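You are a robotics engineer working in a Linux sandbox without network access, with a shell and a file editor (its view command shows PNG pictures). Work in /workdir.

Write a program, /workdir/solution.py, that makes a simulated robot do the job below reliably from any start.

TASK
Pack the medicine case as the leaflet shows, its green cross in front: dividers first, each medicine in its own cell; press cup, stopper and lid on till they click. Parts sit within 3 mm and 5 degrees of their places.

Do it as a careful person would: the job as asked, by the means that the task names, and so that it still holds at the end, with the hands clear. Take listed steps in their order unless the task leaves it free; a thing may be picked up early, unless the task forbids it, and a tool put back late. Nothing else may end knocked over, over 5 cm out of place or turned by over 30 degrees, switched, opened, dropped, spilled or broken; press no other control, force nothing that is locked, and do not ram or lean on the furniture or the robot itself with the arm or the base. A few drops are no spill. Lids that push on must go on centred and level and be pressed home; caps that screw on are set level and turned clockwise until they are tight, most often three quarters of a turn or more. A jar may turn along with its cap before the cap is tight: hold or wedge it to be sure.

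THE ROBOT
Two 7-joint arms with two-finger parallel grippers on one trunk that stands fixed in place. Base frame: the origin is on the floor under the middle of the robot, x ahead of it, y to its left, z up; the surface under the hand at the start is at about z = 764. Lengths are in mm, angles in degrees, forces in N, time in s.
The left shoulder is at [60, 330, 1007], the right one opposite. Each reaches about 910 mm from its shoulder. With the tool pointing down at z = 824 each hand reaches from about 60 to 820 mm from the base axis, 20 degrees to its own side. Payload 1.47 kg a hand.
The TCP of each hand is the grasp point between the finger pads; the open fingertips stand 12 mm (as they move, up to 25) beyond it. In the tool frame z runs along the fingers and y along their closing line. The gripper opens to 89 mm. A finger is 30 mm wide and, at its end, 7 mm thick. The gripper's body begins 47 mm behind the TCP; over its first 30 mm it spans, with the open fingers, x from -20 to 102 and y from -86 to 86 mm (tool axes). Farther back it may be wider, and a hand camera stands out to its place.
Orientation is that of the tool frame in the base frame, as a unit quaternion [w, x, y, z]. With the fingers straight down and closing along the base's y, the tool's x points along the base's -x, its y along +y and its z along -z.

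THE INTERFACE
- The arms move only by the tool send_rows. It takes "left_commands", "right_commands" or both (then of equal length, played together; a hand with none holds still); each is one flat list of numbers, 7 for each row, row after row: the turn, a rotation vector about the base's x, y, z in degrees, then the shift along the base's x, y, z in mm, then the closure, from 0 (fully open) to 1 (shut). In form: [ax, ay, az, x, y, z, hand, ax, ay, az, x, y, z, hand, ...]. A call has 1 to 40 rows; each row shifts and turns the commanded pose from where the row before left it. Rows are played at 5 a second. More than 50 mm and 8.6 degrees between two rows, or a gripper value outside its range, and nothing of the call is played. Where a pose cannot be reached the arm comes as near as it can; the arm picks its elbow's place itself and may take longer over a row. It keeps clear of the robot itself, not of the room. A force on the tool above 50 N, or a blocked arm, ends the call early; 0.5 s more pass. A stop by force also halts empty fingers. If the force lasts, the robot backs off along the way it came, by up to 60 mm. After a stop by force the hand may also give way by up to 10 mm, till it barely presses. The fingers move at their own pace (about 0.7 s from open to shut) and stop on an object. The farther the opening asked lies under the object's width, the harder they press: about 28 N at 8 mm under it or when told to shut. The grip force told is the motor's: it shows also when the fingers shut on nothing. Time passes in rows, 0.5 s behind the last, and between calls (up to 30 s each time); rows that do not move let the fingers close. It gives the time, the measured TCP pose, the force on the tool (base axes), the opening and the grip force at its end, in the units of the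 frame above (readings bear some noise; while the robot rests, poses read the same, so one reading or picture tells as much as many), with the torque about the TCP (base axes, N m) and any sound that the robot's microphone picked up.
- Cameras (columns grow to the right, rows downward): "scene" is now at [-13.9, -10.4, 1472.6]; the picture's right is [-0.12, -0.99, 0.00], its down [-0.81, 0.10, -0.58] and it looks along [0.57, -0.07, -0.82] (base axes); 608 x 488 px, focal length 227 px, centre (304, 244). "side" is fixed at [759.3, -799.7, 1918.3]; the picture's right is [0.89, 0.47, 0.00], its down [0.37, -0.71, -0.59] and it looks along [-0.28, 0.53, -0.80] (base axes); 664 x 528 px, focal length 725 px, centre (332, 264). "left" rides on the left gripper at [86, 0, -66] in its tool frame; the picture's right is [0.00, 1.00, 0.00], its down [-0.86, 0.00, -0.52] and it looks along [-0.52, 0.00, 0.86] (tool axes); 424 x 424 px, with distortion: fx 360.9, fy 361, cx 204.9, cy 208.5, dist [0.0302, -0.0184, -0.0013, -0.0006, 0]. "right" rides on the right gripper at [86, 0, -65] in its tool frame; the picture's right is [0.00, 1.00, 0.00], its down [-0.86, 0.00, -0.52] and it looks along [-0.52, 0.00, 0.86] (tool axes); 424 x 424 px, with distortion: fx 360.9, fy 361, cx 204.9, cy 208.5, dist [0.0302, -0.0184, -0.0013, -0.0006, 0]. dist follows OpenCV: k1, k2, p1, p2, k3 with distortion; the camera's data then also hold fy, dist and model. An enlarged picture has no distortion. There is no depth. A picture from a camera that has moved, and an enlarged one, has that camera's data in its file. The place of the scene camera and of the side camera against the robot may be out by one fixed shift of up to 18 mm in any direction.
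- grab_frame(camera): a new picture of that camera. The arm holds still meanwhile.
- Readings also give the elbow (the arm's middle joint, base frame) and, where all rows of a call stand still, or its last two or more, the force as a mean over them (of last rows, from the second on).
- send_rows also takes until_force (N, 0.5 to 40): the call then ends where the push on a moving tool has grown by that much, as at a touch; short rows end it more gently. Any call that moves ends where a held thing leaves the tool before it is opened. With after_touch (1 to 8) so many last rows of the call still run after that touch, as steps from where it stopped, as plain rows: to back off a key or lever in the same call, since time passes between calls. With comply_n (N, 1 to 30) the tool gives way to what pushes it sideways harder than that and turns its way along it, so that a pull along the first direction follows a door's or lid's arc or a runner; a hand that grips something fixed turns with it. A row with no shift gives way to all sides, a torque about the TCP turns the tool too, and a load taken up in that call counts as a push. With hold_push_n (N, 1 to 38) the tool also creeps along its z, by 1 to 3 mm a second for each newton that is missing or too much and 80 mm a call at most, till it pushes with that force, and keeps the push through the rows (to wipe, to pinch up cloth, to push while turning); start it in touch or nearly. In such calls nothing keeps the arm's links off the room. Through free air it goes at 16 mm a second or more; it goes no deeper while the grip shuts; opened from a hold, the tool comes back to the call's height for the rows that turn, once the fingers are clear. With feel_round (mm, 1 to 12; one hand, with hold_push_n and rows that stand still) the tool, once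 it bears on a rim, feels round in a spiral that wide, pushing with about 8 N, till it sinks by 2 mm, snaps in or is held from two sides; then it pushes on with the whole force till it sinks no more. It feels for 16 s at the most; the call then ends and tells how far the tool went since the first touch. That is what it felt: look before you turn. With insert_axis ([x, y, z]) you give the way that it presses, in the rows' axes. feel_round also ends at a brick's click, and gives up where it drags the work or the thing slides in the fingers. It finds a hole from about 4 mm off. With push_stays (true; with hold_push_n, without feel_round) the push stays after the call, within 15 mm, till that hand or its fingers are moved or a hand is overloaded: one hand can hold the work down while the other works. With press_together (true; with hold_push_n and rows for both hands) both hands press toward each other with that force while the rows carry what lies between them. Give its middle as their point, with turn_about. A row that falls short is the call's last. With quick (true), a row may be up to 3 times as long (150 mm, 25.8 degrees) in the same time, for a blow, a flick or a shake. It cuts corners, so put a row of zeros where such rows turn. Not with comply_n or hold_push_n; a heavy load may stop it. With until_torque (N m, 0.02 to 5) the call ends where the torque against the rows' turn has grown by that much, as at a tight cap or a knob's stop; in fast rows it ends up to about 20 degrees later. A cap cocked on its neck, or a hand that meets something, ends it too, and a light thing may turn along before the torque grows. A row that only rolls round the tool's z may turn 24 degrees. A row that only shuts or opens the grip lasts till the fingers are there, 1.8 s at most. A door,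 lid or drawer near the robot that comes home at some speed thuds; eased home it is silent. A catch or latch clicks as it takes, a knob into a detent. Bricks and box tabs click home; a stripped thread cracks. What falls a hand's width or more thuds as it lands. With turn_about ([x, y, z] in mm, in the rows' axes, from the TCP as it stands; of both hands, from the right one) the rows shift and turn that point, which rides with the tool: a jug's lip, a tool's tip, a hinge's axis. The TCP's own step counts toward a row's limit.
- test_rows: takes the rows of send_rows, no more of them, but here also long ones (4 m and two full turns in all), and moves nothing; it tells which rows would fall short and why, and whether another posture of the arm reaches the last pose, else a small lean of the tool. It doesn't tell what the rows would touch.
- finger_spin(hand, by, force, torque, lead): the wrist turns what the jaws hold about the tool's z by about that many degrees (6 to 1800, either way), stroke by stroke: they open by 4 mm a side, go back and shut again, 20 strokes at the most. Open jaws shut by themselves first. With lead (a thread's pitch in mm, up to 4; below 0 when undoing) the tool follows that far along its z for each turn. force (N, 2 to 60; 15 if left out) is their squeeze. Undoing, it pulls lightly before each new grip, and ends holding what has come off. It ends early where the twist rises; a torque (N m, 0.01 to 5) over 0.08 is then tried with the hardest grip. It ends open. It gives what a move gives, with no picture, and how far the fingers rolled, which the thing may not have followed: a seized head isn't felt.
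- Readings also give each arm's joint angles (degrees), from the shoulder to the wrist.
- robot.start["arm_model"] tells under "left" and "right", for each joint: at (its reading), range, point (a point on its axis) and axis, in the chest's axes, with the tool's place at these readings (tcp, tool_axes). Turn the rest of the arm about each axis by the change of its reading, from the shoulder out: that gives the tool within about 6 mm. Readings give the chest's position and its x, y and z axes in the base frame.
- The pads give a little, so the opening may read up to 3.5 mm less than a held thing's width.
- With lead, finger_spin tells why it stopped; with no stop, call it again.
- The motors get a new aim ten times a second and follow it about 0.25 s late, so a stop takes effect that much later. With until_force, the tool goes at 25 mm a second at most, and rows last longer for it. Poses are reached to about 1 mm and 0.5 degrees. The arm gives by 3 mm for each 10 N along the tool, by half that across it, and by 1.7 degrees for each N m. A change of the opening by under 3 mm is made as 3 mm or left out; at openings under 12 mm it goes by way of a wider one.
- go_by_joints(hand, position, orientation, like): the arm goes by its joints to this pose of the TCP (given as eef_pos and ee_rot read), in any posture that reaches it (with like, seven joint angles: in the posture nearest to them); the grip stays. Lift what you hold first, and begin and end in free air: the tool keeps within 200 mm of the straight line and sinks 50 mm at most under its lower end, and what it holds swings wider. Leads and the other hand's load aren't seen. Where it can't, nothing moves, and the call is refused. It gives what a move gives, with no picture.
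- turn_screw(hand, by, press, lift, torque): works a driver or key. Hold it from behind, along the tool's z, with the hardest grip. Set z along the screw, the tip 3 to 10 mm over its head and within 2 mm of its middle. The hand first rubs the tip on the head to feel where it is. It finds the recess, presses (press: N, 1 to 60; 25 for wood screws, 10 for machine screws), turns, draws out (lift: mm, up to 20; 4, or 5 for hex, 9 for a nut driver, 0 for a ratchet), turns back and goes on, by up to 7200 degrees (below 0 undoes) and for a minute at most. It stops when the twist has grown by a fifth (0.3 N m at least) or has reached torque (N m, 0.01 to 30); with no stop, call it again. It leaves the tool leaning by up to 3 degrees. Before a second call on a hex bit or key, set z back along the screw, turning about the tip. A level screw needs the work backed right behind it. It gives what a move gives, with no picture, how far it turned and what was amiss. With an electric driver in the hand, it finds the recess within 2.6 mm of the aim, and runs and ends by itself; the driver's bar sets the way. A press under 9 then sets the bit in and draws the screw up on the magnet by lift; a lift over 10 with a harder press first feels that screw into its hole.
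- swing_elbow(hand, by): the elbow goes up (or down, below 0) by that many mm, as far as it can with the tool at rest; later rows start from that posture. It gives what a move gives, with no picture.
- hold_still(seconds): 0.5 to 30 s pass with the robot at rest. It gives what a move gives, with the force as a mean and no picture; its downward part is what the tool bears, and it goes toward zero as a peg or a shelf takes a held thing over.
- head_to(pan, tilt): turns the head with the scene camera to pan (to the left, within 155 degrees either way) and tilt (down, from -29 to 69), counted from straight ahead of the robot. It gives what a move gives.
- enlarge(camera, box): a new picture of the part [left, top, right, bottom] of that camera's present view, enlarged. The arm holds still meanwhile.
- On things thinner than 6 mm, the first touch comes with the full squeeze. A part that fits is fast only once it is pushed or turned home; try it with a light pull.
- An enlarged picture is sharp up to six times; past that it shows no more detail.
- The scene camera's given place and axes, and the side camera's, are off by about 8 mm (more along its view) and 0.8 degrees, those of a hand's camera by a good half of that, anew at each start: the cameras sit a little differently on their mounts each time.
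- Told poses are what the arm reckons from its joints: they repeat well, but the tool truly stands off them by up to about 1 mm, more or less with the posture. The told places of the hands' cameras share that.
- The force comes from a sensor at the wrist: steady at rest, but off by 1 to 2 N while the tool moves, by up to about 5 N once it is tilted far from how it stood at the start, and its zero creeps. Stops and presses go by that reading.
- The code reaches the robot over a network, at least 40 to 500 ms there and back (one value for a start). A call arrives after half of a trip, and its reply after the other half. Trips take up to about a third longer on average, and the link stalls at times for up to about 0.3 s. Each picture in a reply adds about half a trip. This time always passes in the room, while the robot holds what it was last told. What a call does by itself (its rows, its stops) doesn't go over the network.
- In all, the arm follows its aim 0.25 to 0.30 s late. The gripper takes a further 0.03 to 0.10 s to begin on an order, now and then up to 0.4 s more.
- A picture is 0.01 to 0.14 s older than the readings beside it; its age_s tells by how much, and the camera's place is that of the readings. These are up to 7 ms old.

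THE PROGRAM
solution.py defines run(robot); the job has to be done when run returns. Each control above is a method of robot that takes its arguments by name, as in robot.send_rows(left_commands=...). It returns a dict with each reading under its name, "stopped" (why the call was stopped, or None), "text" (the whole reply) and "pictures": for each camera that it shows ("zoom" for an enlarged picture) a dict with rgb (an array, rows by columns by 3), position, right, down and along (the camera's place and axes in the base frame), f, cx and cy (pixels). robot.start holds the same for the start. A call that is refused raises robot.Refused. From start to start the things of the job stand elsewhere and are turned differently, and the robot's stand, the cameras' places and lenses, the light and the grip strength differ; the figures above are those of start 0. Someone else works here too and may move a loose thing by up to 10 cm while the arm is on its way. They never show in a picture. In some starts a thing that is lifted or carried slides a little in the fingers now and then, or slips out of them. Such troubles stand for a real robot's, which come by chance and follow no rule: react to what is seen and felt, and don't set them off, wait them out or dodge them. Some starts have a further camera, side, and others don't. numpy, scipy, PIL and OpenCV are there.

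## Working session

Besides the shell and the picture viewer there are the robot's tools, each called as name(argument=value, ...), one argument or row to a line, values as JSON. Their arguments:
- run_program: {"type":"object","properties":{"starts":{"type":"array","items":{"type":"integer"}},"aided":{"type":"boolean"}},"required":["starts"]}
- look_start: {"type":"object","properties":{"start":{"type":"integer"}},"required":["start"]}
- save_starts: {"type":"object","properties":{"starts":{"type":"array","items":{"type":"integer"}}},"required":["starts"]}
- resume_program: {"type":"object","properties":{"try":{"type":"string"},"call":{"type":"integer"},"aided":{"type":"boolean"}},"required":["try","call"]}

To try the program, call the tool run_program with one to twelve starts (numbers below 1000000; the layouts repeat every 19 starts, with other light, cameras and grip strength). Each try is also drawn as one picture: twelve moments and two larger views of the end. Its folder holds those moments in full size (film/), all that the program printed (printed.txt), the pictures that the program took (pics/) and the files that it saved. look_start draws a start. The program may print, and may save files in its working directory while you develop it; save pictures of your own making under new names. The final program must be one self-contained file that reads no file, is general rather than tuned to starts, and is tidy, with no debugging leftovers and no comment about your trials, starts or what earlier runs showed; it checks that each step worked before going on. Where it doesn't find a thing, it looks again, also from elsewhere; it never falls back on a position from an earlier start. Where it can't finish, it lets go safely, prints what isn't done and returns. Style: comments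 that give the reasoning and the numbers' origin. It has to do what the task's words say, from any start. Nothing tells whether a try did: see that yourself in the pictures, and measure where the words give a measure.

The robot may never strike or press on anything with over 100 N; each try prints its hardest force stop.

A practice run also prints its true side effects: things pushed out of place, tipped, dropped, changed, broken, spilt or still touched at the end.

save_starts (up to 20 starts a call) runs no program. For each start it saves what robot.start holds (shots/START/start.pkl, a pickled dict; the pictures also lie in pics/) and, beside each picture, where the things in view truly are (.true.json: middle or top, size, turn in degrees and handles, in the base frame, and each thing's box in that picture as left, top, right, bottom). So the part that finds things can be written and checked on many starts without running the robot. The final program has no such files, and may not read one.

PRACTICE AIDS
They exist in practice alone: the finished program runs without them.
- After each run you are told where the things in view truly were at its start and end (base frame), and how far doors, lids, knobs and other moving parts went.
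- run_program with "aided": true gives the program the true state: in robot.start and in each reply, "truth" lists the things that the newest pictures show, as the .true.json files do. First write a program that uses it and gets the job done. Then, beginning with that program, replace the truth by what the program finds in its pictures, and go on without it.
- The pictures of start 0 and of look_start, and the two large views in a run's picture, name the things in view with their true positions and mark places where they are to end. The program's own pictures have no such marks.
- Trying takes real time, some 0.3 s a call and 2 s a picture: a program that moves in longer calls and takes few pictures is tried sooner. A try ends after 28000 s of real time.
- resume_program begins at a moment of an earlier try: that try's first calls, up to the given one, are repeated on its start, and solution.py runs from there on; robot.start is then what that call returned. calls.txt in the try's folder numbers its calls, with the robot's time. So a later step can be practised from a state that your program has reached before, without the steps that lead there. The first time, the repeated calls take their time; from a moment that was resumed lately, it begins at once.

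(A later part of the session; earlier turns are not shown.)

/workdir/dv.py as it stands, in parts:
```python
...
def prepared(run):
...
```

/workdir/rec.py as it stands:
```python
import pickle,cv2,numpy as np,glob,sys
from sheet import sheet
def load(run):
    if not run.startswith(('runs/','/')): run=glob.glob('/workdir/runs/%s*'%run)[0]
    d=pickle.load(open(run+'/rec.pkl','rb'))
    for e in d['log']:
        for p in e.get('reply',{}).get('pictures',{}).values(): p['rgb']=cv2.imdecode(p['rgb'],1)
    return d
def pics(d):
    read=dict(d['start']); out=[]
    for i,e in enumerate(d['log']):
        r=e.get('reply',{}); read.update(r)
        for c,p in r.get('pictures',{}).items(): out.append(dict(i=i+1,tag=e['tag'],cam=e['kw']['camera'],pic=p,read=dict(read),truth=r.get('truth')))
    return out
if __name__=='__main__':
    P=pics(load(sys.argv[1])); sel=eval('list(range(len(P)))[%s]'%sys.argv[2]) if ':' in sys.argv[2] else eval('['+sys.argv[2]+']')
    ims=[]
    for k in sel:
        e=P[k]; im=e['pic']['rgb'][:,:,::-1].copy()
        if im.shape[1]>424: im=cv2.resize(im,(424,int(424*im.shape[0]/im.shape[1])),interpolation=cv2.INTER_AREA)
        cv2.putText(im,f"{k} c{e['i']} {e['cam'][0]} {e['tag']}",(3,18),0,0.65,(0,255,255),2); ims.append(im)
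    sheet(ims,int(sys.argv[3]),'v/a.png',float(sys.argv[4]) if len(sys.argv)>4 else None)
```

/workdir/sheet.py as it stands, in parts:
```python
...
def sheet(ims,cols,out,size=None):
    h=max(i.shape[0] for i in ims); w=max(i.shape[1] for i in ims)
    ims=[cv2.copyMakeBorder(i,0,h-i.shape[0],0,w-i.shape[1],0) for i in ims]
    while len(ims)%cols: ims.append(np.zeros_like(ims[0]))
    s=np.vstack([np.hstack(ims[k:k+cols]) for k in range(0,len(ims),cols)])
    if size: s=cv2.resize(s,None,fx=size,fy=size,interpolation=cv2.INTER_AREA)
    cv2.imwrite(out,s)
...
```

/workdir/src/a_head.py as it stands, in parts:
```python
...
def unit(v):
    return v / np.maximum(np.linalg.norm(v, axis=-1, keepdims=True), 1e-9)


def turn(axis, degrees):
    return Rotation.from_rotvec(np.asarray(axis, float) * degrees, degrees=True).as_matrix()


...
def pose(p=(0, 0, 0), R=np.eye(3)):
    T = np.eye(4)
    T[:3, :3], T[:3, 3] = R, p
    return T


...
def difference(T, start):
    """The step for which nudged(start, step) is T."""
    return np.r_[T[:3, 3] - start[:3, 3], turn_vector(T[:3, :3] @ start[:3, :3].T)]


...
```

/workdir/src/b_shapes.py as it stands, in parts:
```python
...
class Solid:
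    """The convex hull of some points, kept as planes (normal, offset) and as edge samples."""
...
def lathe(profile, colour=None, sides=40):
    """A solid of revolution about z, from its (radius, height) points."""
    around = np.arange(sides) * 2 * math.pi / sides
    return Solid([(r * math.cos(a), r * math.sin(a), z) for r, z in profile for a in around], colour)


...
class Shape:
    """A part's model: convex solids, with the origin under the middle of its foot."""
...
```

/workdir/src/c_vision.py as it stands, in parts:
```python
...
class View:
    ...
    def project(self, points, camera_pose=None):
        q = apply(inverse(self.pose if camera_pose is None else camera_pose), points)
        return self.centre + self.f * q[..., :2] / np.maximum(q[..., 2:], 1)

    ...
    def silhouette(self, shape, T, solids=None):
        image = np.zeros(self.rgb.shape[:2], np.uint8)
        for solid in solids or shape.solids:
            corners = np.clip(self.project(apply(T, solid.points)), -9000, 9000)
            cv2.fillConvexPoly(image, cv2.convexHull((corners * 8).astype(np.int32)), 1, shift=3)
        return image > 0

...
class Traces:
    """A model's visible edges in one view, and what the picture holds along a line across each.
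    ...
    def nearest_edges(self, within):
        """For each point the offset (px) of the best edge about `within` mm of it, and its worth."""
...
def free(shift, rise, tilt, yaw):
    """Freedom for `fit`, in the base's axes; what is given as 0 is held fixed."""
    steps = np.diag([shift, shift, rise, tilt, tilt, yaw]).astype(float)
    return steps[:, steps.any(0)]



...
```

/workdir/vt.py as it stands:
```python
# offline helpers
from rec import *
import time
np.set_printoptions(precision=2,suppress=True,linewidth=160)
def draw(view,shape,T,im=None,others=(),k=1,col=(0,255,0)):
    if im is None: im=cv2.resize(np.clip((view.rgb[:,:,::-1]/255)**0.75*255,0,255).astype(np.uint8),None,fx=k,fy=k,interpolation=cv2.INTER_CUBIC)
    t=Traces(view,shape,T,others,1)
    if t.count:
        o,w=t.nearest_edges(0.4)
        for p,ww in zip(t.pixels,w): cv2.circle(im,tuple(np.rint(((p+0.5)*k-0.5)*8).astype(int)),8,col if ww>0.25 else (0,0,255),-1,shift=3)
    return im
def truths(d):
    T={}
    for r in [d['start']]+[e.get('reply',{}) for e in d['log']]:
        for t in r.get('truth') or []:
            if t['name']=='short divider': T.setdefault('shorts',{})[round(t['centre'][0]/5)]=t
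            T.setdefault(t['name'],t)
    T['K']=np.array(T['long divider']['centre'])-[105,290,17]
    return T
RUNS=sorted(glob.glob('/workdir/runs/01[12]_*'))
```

View /workdir/v/a.png

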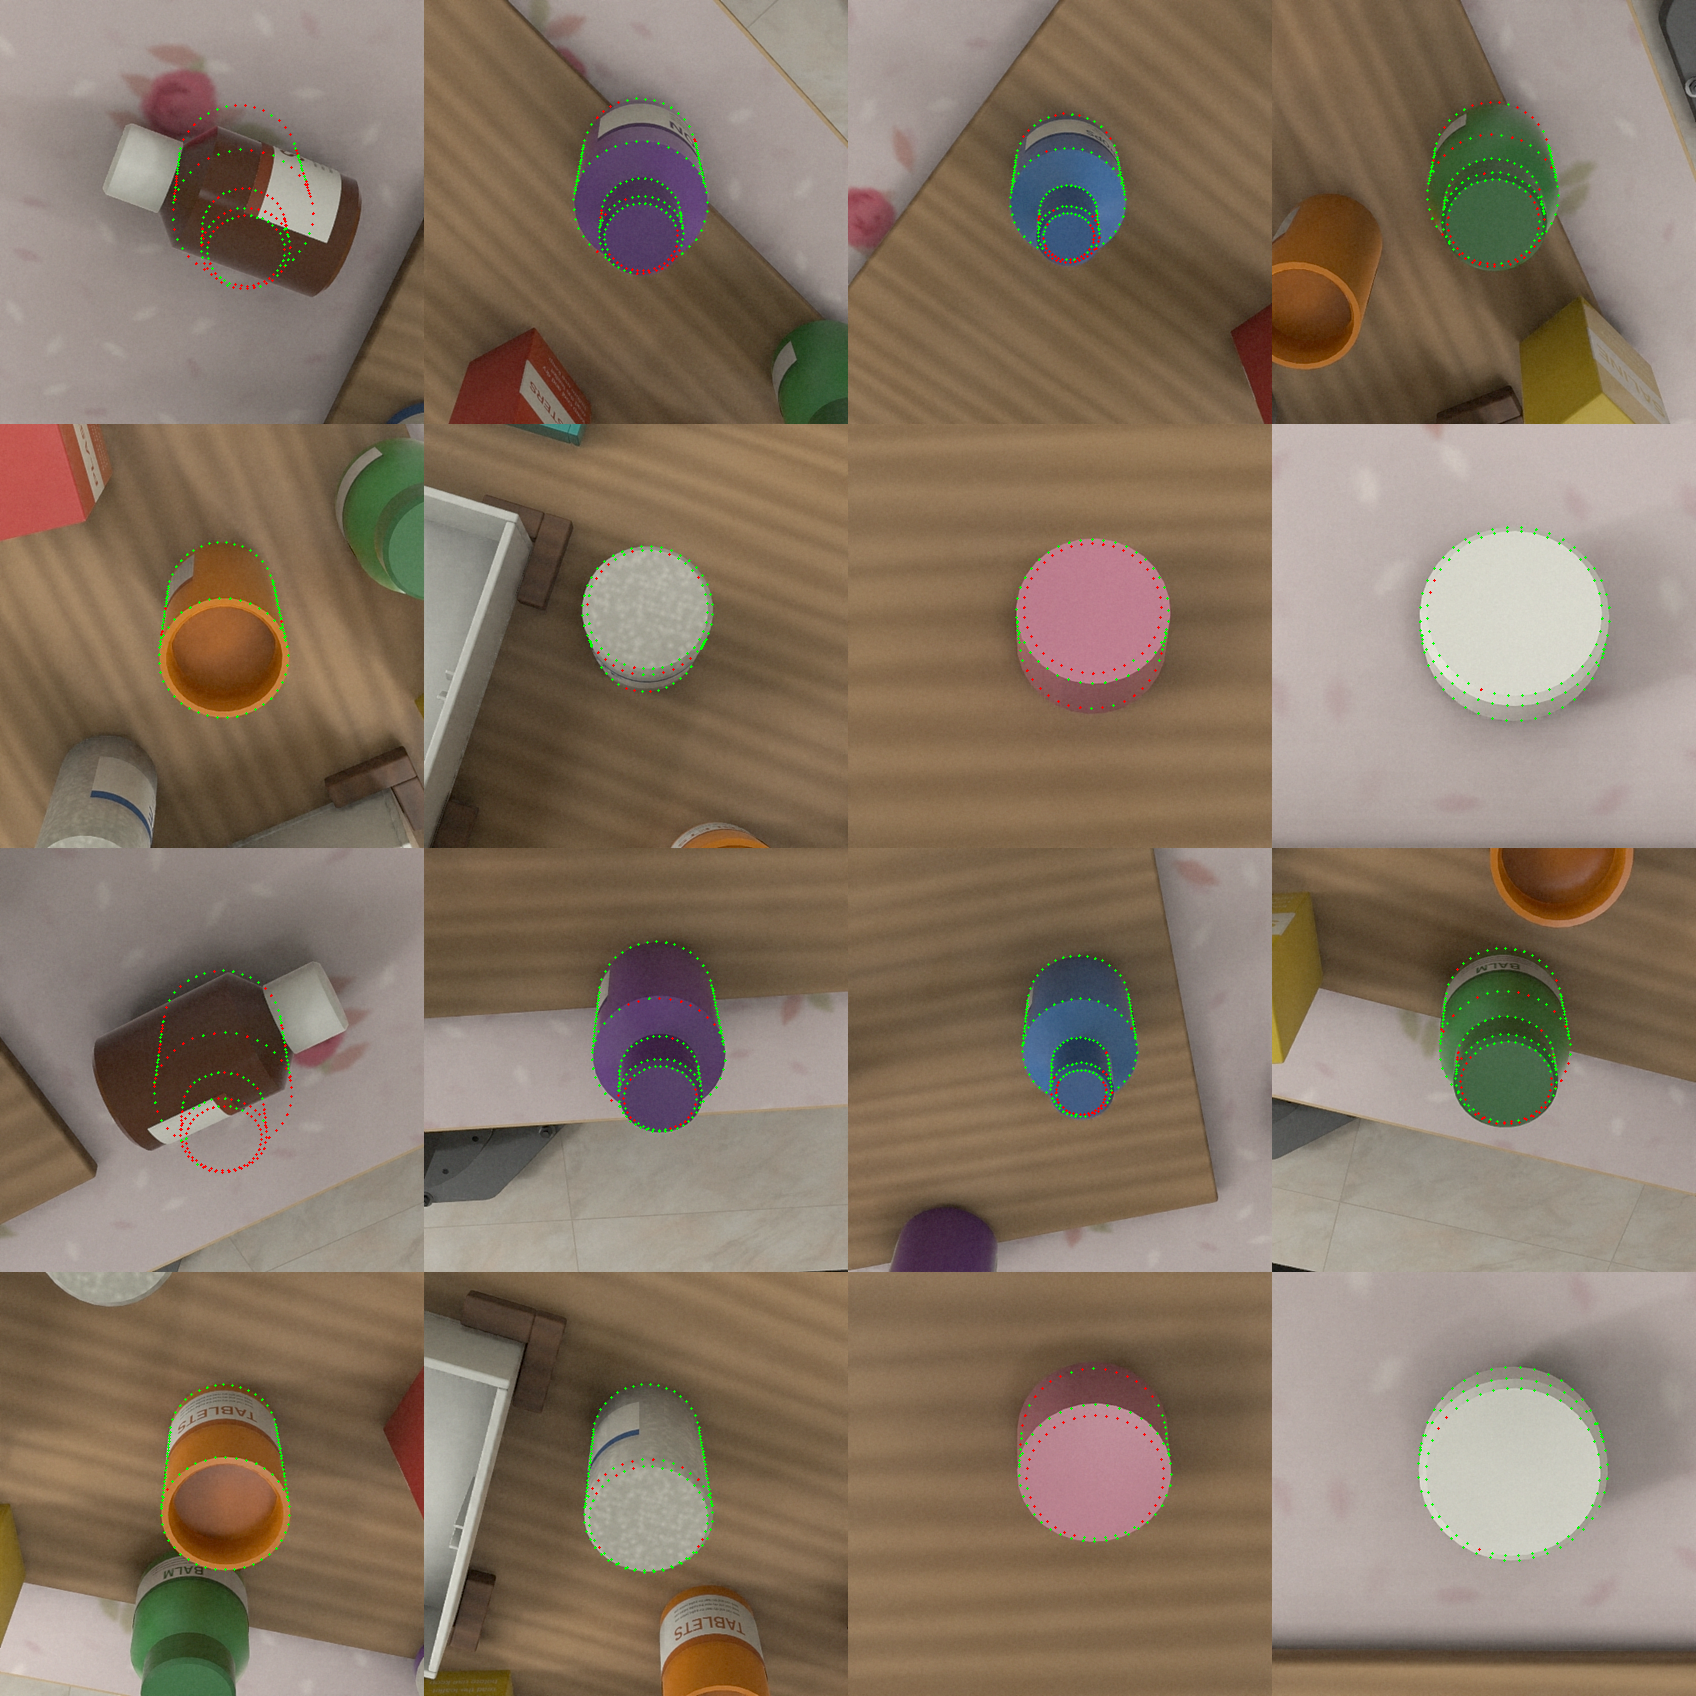

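```bash
cd /workdir && cat > t8.py <<'E'
exec(open('dv.py').read())
PR={'cough syrup bottle':[[(18.5,0),(20,1.5),(20,48),(11.5,58)],[(11.5,58),(11.5,73),(10.5,74)]],
'lotion bottle':[[(18.5,0),(20,1.5),(20,52),(11.5,60)],[(11.5,60),(11.5,75),(10.5,76)]],
'eye drop bottle':[[(16,0),(17.5,1.5),(17.5,40),(8.5,48)],[(8.5,48),(8.5,65),(7.5,66)]],
'balm jar':[[(18.5,0),(20,1.5),(20,36),(18.7,41.5),(14.5,46)],[(15,46),(15,59),(14,60)]],
'tablet tube':[[(17,0),(18,1),(18,58)]],
'gauze roll':[[(16.5,0),(18,1.5),(18,60.5),(16.5,62)]],
'dosing cup':[[(14.5,0),(14.5,19.5)]],
'tube stopper':[[(15.5,0),(15.5,8)],[(18,8),(18,19),(17,20)]]}
DATA=[prepared(r) for r in RUNS]
import gc
for d,Tt,P,cams in DATA:
    P[:]=[e for e in P if e['cam']=='right']; d['log']=None
def interp(local,pr):
    pts=np.array(sum(pr,[])); rz=np.c_[np.hypot(local[:,0],local[:,1]),local[:,2]]
    best=np.full(len(rz),9e9); W=np.zeros((len(rz),len(pts)))
    for i in range(len(pts)-1):
        a,b=pts[i],pts[i+1]
        if np.allclose(a,b): continue
        f=np.clip((rz-a)@(b-a)/((b-a)@(b-a)),0,1); dd=np.linalg.norm(rz-a-f[:,None]*(b-a),axis=1); m=dd<best
        best[m]=dd[m]; W[m]=0; W[m,i]=1-f[m]; W[m,i+1]=f[m]
    return W
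for n,pr in PR.items():
  for it in range(4):
    S=Shape(*[lathe(p) for p in pr]); A=[];b=[];qs=[]; cnt=np.zeros(len(sum(pr,[])));ws=cnt.copy()
    for d,Tt,P,cams in DATA:
        t=Tt[n]
        if t['tilt']>1: continue
        T=pose([*t['centre'][:2],(772 if t['foot_top_z'][0]>768 else 764)]); T[:3,3]+=cams['right'].K[:3,3]-Tt['K']
        vs=[e['view'] for e in P if e['tag']==n]
        T2,q=fit(S,T,vs,free(2,0,0,0)); qs.append(q)
        for v in vs+[e['view'] for e in P if e['tag']=='survey']:
            tr=Traces(v,S,T2,(),2)
            if tr.count<20: continue
            o,w=tr.nearest_edges(0.6 if it<2 else 0.35); W=interp(tr.local,pr)
            rad=unit(tr.local*[1,1,0])
            jr=((v.project(tr.points+0.1*rad)-tr.pixels)*tr.normals).sum(1)*10; jz=tr.slopes[:,2]
            A.append(np.c_[W*jr[:,None],W*jz[:,None]]*np.sqrt(w)[:,None]); b.append(o*np.sqrt(w))
    A=np.vstack(A); b=np.concatenate(b); m=A.shape[1]
    x=np.linalg.solve(A.T@A+30*np.eye(m),A.T@b).reshape(2,-1).T
    k=0; new=[]
    for p in pr: new.append([tuple(np.round(np.array(q)+x[k+i],2).tolist()) for i,q in enumerate(p)]); k+=len(p)
    pr=new
  print(n,pr,np.mean(qs).round(2))
E
python3 t8.py
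```

```text
cough syrup bottle [[(18.34, 0.01), (19.87, 1.77), (19.91, 48.16), (11.7, 56.6)], [(11.68, 56.65), (11.59, 72.88), (10.48, 75.04)]] 0.69
lotion bottle [[(18.38, 0.0), (19.97, 1.95), (19.99, 50.26), (11.35, 58.0)], [(11.25, 58.29), (11.43, 74.92), (10.39, 76.93)]] 0.64
eye drop bottle [[(15.88, 0.01), (17.47, 2.37), (17.49, 40.31), (8.68, 47.63)], [(8.28, 47.27), (8.93, 64.92), (7.81, 66.89)]] 0.68
balm jar [[(18.46, -0.0), (19.66, 1.06), (20.01, 36.58), (19.11, 41.42), (15.0, 46.19)], [(15.04, 46.32), (14.92, 58.64), (13.86, 60.65)]] 0.61
tablet tube [[(16.73, 0.01), (18.05, 1.37), (17.99, 57.95)]] 0.67
gauze roll [[(16.3, 0.01), (18.09, 2.41), (18.05, 60.22), (16.68, 62.65)]] 0.61
dosing cup [[(15.14, 0.57), (14.62, 20.12)]] 0.7
tube stopper [[(14.84, -0.56), (15.42, 8.0)], [(17.92, 8.12), (18.04, 19.49), (16.56, 21.18)]] 0.73
```

```bash
cd /workdir && python3 - <<'E'
s=open('t8.py').read()
a=s.index("PR={"); b=s.index("DATA=")
s=s[:a]+'''PR={'cough syrup bottle':[[(18.3,0),(20,1.8),(20,48),(11.6,56.6)],[(11.6,56.6),(11.5,74)]],
'lotion bottle':[[(18.3,0),(20,1.8),(20,50.2),(11.3,58)],[(11.3,58),(11.3,76)]],
'eye drop bottle':[[(15.9,0),(17.5,1.8),(17.5,40.2),(8.6,47.5)],[(8.7,47.5),(8.7,66)]],
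'balm jar':[[(18.4,0),(20,1.6),(20,36.5),(19,41.4),(15,46)],[(15,46),(15,60)]],
'gauze roll':[[(16.3,0),(18,1.8),(18,62)]],
'dosing cup':[[(14.7,0),(14.7,19.5)]],
'tube stopper':[[(15.5,0),(15.5,8)],[(18,8),(18,20)]]}
'''+s[b:]
open('t8.py','w').write(s)
E
python3 t8.py; rm -f v/a.png; python3 - <<'E'
import sys; sys.path.insert(0,'/workdir')
from vt import *
ims=[]
for r,n in [(0,'tube stopper'),(2,'tube stopper'),(4,'dosing cup'),(7,'dosing cup')]:
    d=load(RUNS[r]); print(truths(d)[n])
    ims+=[cv2.convertScaleAbs(e['pic']['rgb'][:,:,::-1],alpha=1.25) for e in pics(d) if e['tag']==n]
sheet(ims,4,'/workdir/v/a.png')
E
```

```text
cough syrup bottle [[(18.17, -0.0), (19.86, 1.79), (19.91, 48.16), (11.68, 56.52)], [(11.66, 56.57), (11.59, 72.87)]] 0.71
lotion bottle [[(18.2, 0.0), (19.97, 1.97), (19.99, 50.25), (11.23, 57.64)], [(11.01, 57.33), (11.43, 74.9)]] 0.65
eye drop bottle [[(15.8, 0.01), (17.48, 2.43), (17.49, 40.31), (8.7, 47.69)], [(8.62, 47.46), (8.92, 64.91)]] 0.69
balm jar [[(18.34, -0.0), (19.69, 1.17), (20.01, 36.73), (19.26, 41.27), (15.05, 46.31)], [(15.0, 46.27), (14.92, 58.65)]] 0.6
gauze roll [[(16.09, 0.01), (18.12, 2.64), (17.98, 60.57)]] 0.62
dosing cup [[(15.15, 0.6), (14.63, 20.12)]] 0.7
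tube stopper [[(14.89, -0.3), (15.5, 8.01)], [(17.93, 8.21), (18.03, 19.54)]] 0.81
{'name': 'tube stopper', 'centre': [708.0, -242.0, 779.0], 'size': [36.0, 36.0, 20.0], 'yaw': -36.0, 'tilt': 30, 'foot_top_z': [758.0, 801.0]}
{'name': 'tube stopper', 'centre': [657.0, -383.0, 780.0], 'size': [36.0, 36.0, 20.0], 'yaw': -80.0, 'tilt': 34, 'foot_top_z': [759.0, 800.0]}
{'name': 'dosing cup', 'centre': [706.0, -204.0, 780.0], 'size': [29.0, 29.0, 20.0], 'yaw': -58.0, 'tilt': 29, 'foot_top_z': [761.0, 798.0]}
{'name': 'dosing cup', 'centre': [808.0, -290.0, 779.0], 'size': [29.0, 29.0, 20.0], 'yaw': -132.0, 'tilt': 24, 'foot_top_z': [762.0, 796.0]}
```

View /workdir/v/a.png

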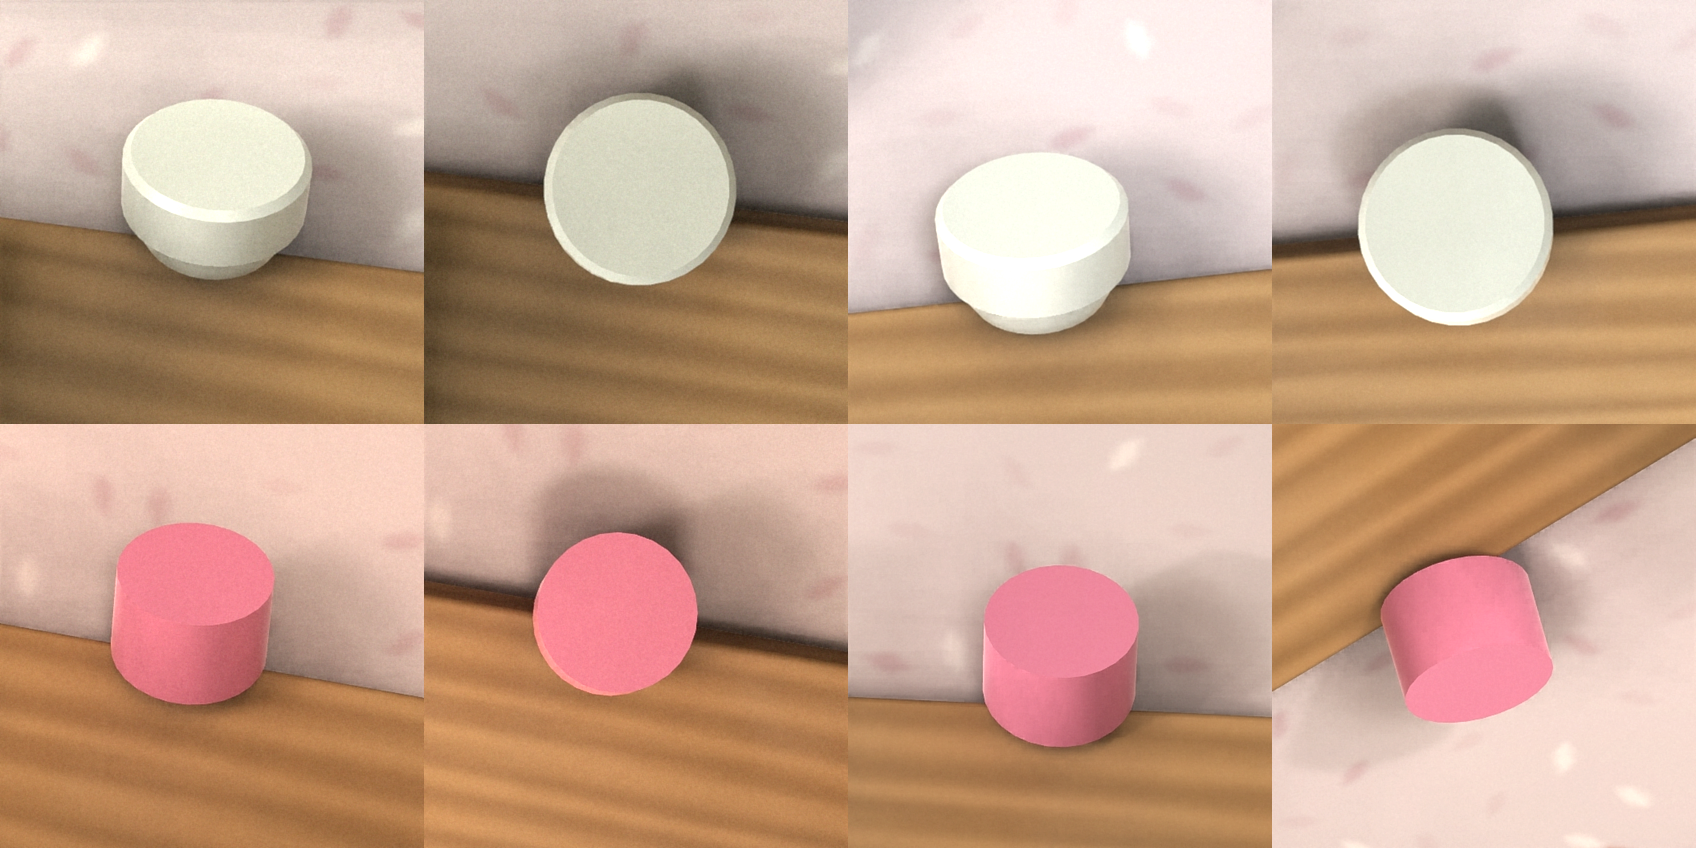

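```bash
cd /workdir && cat > t9.py <<'E'
exec(open('dv.py').read())
SH={'cough syrup bottle':Shape(lathe([(18,0),(20,2),(20,48),(11.6,56.5)]),lathe([(11.6,56.5),(11.6,72.5),(10.1,74)])),
'lotion bottle':Shape(lathe([(18,0),(20,2),(20,50),(11.4,58)]),lathe([(11.4,58),(11.4,74.5),(10,76)])),
'eye drop bottle':Shape(lathe([(15.5,0),(17.5,2),(17.5,40),(8.9,47.5)]),lathe([(8.9,47.5),(8.9,64.5),(7.4,66)])),
'balm jar':Shape(lathe([(18,0),(20,2),(20,36.5),(19.2,41.2),(15,46)]),lathe([(15,46),(15,58.5),(13.5,60)])),
'gauze roll':Shape(lathe([(16,0),(18,2),(18,60),(16,62)])),
'tablet tube':Shape(lathe([(16.7,0),(18,1.4),(18,58)])),
'dosing cup':Shape(lathe([(15.1,0),(14.65,19.5)])),
'tube stopper':Shape(lathe([(13.5,0),(15.5,3),(15.5,8)]),lathe([(18,8),(18,18.5),(16.5,20)])),
'plaster carton':Shape(box(31,42,(0,64))),'saline carton':Shape(box(31,42,(0,64))),
'long divider':Shape(box(199,3,(14,34)))}
def hsv(v):
    rgb=cv2.GaussianBlur(v.rgb,(0,0),1.0)/(np.exp(v.camera.white)-14)
    return cv2.cvtColor(rgb.astype(np.float32),cv2.COLOR_RGB2HSV)
ST={}
for run in RUNS:
    d,Tt,P,cams=prepared(run)
    for n,S in SH.items():
        t=Tt[n]
        if t['tilt']>1: continue
        T=pose([*t['centre'][:2],t['foot_top_z'][0]],turn(Z,t['yaw']))
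        for e in P:
            if e['tag']==n or (n=='long divider' and e['tag']=='racks'):
                v=e['view']; H=hsv(v); m=cv2.erode(v.silhouette(S,T).astype(np.uint8),np.ones((9,9) if n!='long divider' else (3,3)))>0
                if n.startswith('cough'): m&=~(cv2.dilate(v.silhouette(S,T,S.solids[1:]).astype(np.uint8),np.ones((9,9)))>0)
                px=H[m]
                if n not in('gauze roll','tube stopper'): px=px[px[:,1]>0.2]
                ST.setdefault(n,[]).append(px[::7])
                if n in('dosing cup','tube stopper'):
                    o=~(cv2.dilate(v.silhouette(S,T).astype(np.uint8),np.ones((15,15)))>0); px=H[o][::40]
                    ST.setdefault('wood',[]).append(px[(px[:,1]>0.28)&(px[:,0]>15)&(px[:,0]<50)]); ST.setdefault('cloth',[]).append(px[px[:,1]<0.25])
for n,a in ST.items():
    a=np.vstack(a); h=a[:,0]; c=np.degrees(np.angle(np.exp(1j*np.radians(h)).mean())); h=(h-c+180)%360-180+c
    pc=[1,10,50,90,99]; print('%-20s'%n,'H',np.percentile(h,pc).round(),'S',np.percentile(a[:,1],pc),'V',np.percentile(a[:,2],pc))
E
python3 t9.py
```

```text
cough syrup bottle   H [ 3. 16. 19. 27. 34.] S [0.21 0.39 0.54 0.69 0.8 ] V [0.21 0.25 0.31 0.41 0.56]
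lotion bottle        H [-94. -92. -89. -64.  27.] S [0.23 0.37 0.5  0.56 0.59] V [0.25 0.31 0.48 0.63 0.79]
eye drop bottle      H [-145. -144. -142. -136. -117.] S [0.22 0.41 0.62 0.67 0.69] V [0.3  0.38 0.64 0.79 0.9 ]
balm jar             H [ 41.  98. 123. 129. 132.] S [0.23 0.36 0.47 0.55 0.63] V [0.23 0.32 0.45 0.54 0.59]
gauze roll           H [-136.   26.   37.   45.   51.] S [0.03 0.04 0.06 0.17 0.34] V [0.29 0.47 0.8  0.96 1.1 ]
tablet tube          H [15. 19. 24. 26. 31.] S [0.22 0.6  0.83 0.98 1.  ] V [0.34 0.46 0.65 0.87 1.08]
dosing cup           H [-24. -23. -22.  -8.   1.] S [0.32 0.36 0.41 0.45 0.48] V [0.45 0.57 0.99 1.1  1.25]
wood                 H [25. 27. 28. 29. 31.] S [0.39 0.43 0.46 0.49 0.51] V [0.34 0.48 0.62 0.75 0.83]
cloth                H [-31. -26. -18.   3.  77.] S [0.02 0.08 0.09 0.12 0.18] V [0.35 0.67 0.88 1.03 1.13]
plaster carton       H [-0.  1.  2. 14. 31.] S [0.22 0.59 0.67 0.75 0.82] V [0.37 0.5  0.83 0.92 1.01]
long divider         H [ 42. 163. 172. 175. 177.] S [0.22 0.35 0.56 0.63 0.67] V [0.24 0.3  0.38 0.59 0.72]
tube stopper         H [-126.   -1.   35.   75.  201.] S [0.   0.01 0.01 0.06 0.24] V [0.5  0.82 1.04 1.19 1.24]
saline carton        H [29. 39. 46. 47. 48.] S [0.22 0.62 0.74 0.83 0.93] V [0.45 0.57 0.97 1.16 1.25]
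```

```bash
cd /workdir && cat > t10.py <<'E'
exec(open('dv.py').read())
shell=box(118,212,(0,66),'clear')
LID=Shape(box((-60,-56.5),214,(0,8),'teal'),box((56.5,60),214,(0,8),'teal'),box(113,(-107,-103.5),(0,8),'teal'),box(113,(103.5,107),(0,8),'teal'),
  box(12,80,(78,84),'teal'),box(12,(-40,-32),(66,78),'teal'),box(12,(32,40),(66,78),'teal'),shell,see_through=[shell],spacing=3)
d,Tt,P,cams=prepared(RUNS[1]); t=Tt['case lid']
T=pose([*t['centre'][:2],772]); T[:3,3]+=cams['left'].K[:3,3]-Tt['K']
vs=[e['view'] for e in P if e['tag']=='lid']
T2,q=fit(LID,T,vs,free(1,0,0,0.3),search=False); print(difference(T2,T),q)
ims=[draw(v,LID,T2,k=2.2) for v in vs]
sheet(ims,2,'v/a.png')
E
rm -f v/a.png; python3 t10.py
```

```text
[-0.12 -0.48  0.    0.    0.   -0.11] 0.33034379278504933
```

View /workdir/v/a.png

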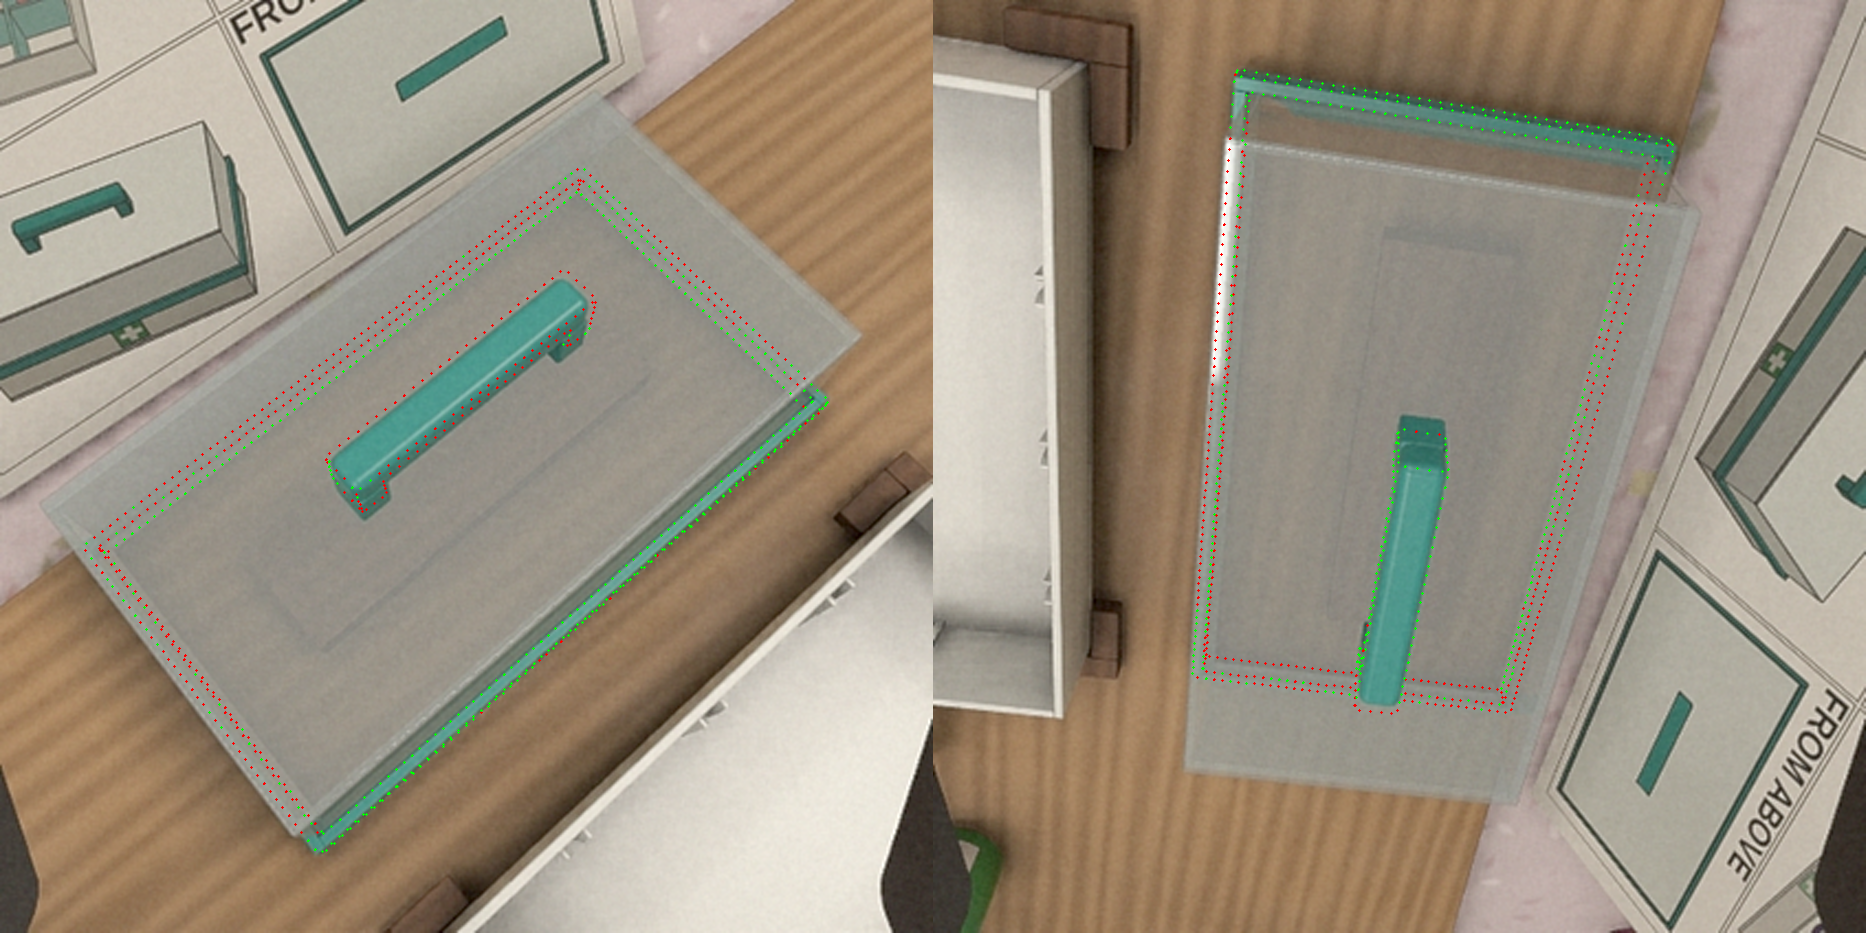

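```bash
cd /workdir && cat > t10.py <<'E'
exec(open('dv.py').read())
def bevel(x,y,z0,z1,c,colour):
    return Solid([(sx*(x-c*(k!=0)),sy*(y-c*(k!=1)),z+dz*c*(k!=2)) for sx in(-1,1) for sy in(-1,1) for z,dz in((z0,1),(z1,-1)) for k in range(3)],colour)
def lid(p):
    return Shape(box(2*p['rx'],2*p['ry'],(0,p['rz']),'teal'),box(2*p['sx'],2*p['sy'],(p['rz'],p['sz']),'clear'),
     bevel(p['hx'],p['hy'],p['h0'],p['h1'],p['c'],'teal'),*[box(2*p['px'],tuple(sorted((s*p['p0'],s*p['p1']))),(p['sz'],p['h0']+1),'teal') for s in(-1,1)],spacing=3)
p=dict(rx=60,ry=107,rz=8,sx=59.5,sy=106.5,sz=62,hx=6,hy=38,h0=76,h1=84,c=1.2,px=6,p0=31,p1=38)
D=[]
for r in RUNS[:8]:
    d,Tt,P,cams=prepared(r); t=Tt['case lid']
    T=pose([*t['centre'][:2],772]); T[:3,3]+=cams['left'].K[:3,3]-Tt['K']
    D.append([T,[e['view'] for e in P if e['tag']=='lid']])
def score(p,w):
    S=lid(p); tot=0
    for T,vs in D:
        for v in vs:
            t=Traces(v,S,T,(),2); tot+=(t.nearest_edges(w)[1]-0.3).sum()
    return tot
for w,st in ((1.2,1.5),(0.7,0.7),(0.4,0.3)):
    for e in D: e[0]=fit(lid(p),e[0],e[1],free(1,0.5,0,0.3),search=False)[0]
    best=score(p,w)
    for k in p:
        for s in (st,-st):
            while True:
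                q=dict(p); q[k]+=s*(0.4 if k=='c' else 1)
                if q['c']<0.3: break
                sc=score(q,w)
                if sc>best: best,p=sc,q
                else: break
    print({k:round(v,1) for k,v in p.items()},best,flush=True)
ims=[draw(v,lid(p),D[1][0],k=2.0) for v in D[1][1]]
sheet(ims,2,'v/a.png')
E
rm -f v/a.png; python3 t10.py
```

```text
{'rx': 60, 'ry': 107, 'rz': 8, 'sx': 59.5, 'sy': 106.5, 'sz': 60.5, 'hx': 6, 'hy': 39.5, 'h0': 73.0, 'h1': 84, 'c': 1.2, 'px': 6, 'p0': 29.5, 'p1': 41.0} 2791.2650792082427
{'rx': 60, 'ry': 107, 'rz': 8.7, 'sx': 59.5, 'sy': 106.5, 'sz': 60.5, 'hx': 6, 'hy': 39.5, 'h0': 73.0, 'h1': 84, 'c': 1.2, 'px': 6, 'p0': 30.2, 'p1': 41.0} 1757.198286668168
{'rx': 60, 'ry': 107, 'rz': 8.7, 'sx': 59.5, 'sy': 106.5, 'sz': 60.5, 'hx': 6, 'hy': 39.5, 'h0': 73.3, 'h1': 84, 'c': 1.1, 'px': 6, 'p0': 30.5, 'p1': 41.0} 1447.7290723845354
```

View /workdir/v/a.png

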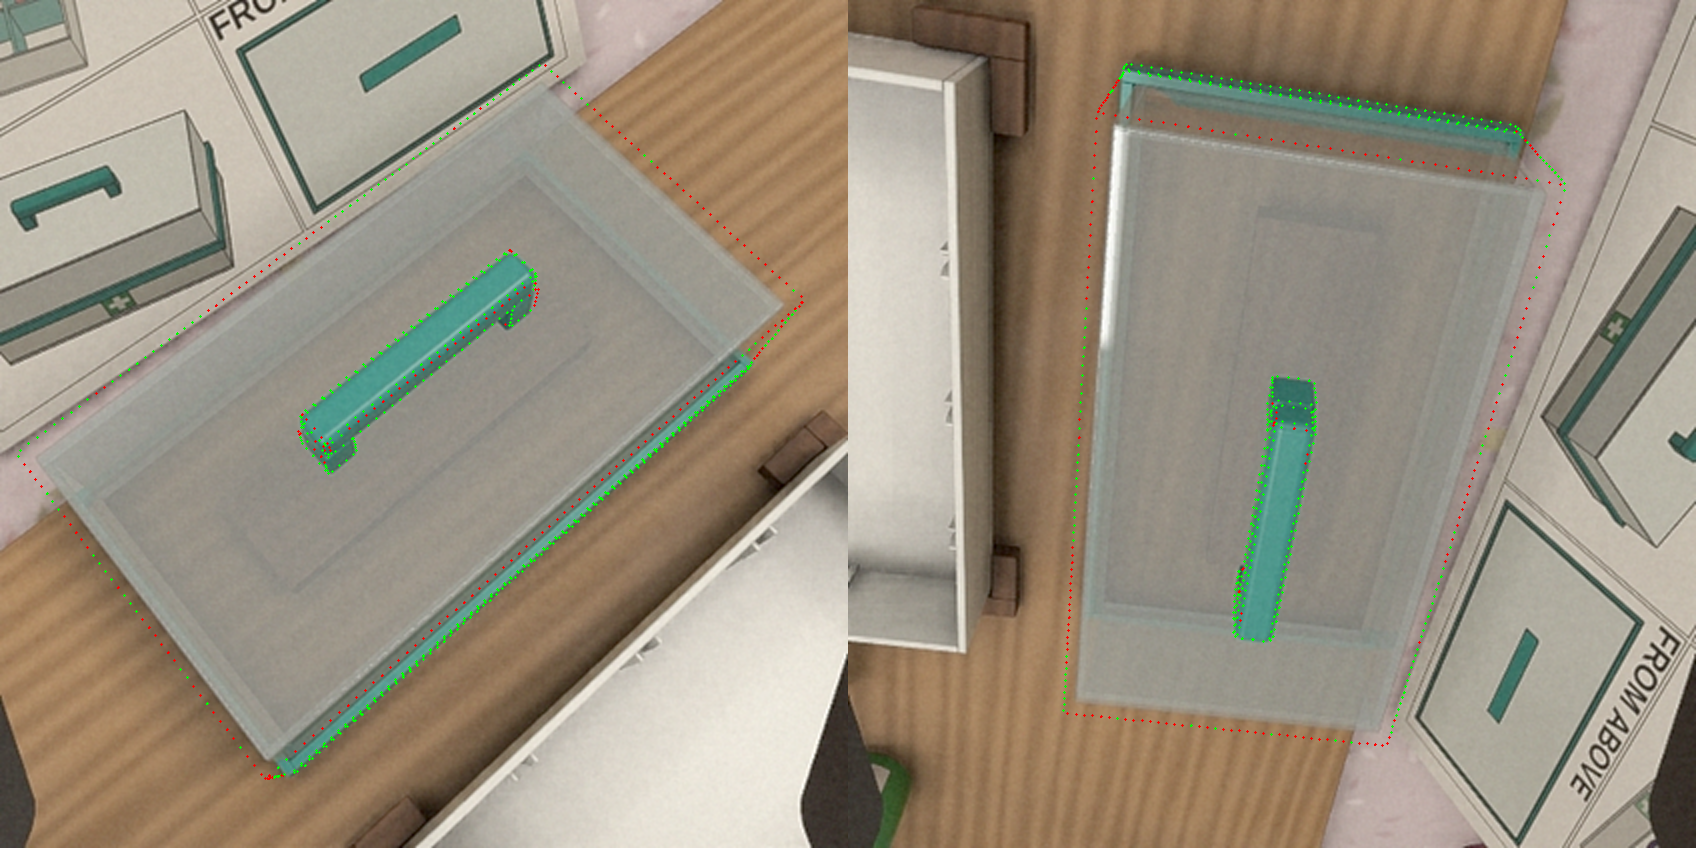

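```bash
cd /workdir && python3 - <<'E'
s=open('t10.py').read()
s=s.replace("Shape(box(2*p['rx'],2*p['ry'],(0,p['rz']),'teal'),box(2*p['sx'],2*p['sy'],(p['rz'],p['sz']),'clear'),",
"Shape(*[box(tuple(sorted((s*p['ix'],s*p['rx']))),2*p['ry'],(0,p['rz']),'teal') for s in(-1,1)],*[box(2*p['ix'],tuple(sorted((s*p['iy'],s*p['ry']))),(0,p['rz']),'teal') for s in(-1,1)],box(2*p['sx'],2*p['sy'],(p['s0'],p['sz']),'clear'),")
s=s.replace("p=dict(rx=60,ry=107,rz=8,sx=59.5,sy=106.5,sz=62,hx=6,hy=38,h0=76,h1=84,c=1.2,px=6,p0=31,p1=38)","p=dict(rx=60,ry=107,rz=9,ix=57,iy=104,s0=6,sx=56,sy=103,sz=60.5,hx=6,hy=40,h0=73.5,h1=84,c=1.5,px=6,p0=30.5,p1=40)")
s=s.replace("((1.2,1.5),(0.7,0.7),(0.4,0.3))","((0.7,0.7),(0.4,0.3))")
open('t10.py','w').write(s)
E
rm -f v/a.png; python3 t10.py
```

```text
{'rx': 60, 'ry': 107, 'rz': 11.1, 'ix': 57, 'iy': 104, 's0': 6.7, 'sx': 56, 'sy': 103, 'sz': 58.4, 'hx': 6, 'hy': 40, 'h0': 74.2, 'h1': 84, 'c': 0.9, 'px': 6, 'p0': 31.2, 'p1': 39.3} 3497.108248784806
{'rx': 60, 'ry': 106.7, 'rz': 11.4, 'ix': 56.7, 'iy': 103.7, 's0': 7.6, 'sx': 56, 'sy': 103, 'sz': 58.4, 'hx': 6, 'hy': 39.4, 'h0': 73.9, 'h1': 84.3, 'c': 1.1, 'px': 6.3, 'p0': 30.9, 'p1': 39.0} 3580.84657350583
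```

View /workdir/v/a.png

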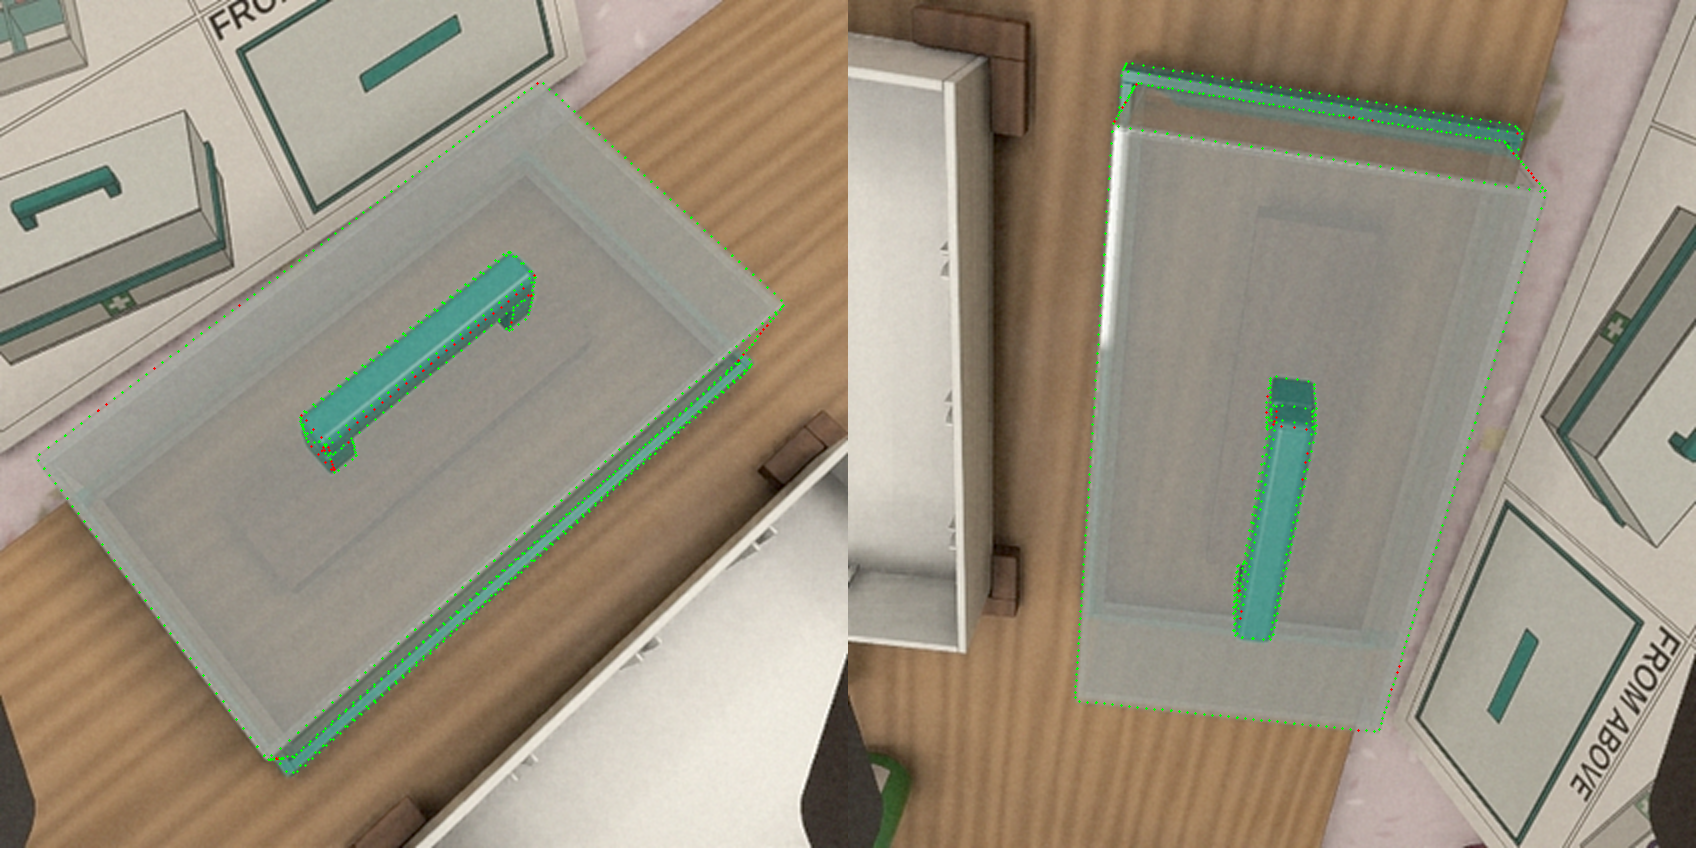

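```bash
cd /workdir && rm -f v/a.png; ls runs/00[2-7]*/pics | head -0; python3 - <<'E'
import sys; sys.path.insert(0,'/workdir')
from vt import *
d=load(RUNS[9]); e=[e for e in pics(d) if e['tag']=='leaflet'][0]
im=e['pic']['rgb'][:,:,::-1]
cv2.imwrite('v/a.png',cv2.resize(im[190:335,35:585],None,fx=3.4,fy=3.4,interpolation=cv2.INTER_CUBIC))
E
ls v | head -50; ls start0/pics
```

```text
a.png
scene0.png
scene12.png
scene18.png
scene6.png
side0.png
side12.png
side18.png
side6.png
000_left.json
000_left.png
000_right.json
000_right.png
000_scene.json
000_scene.png
000_side.json
000_side.png
```

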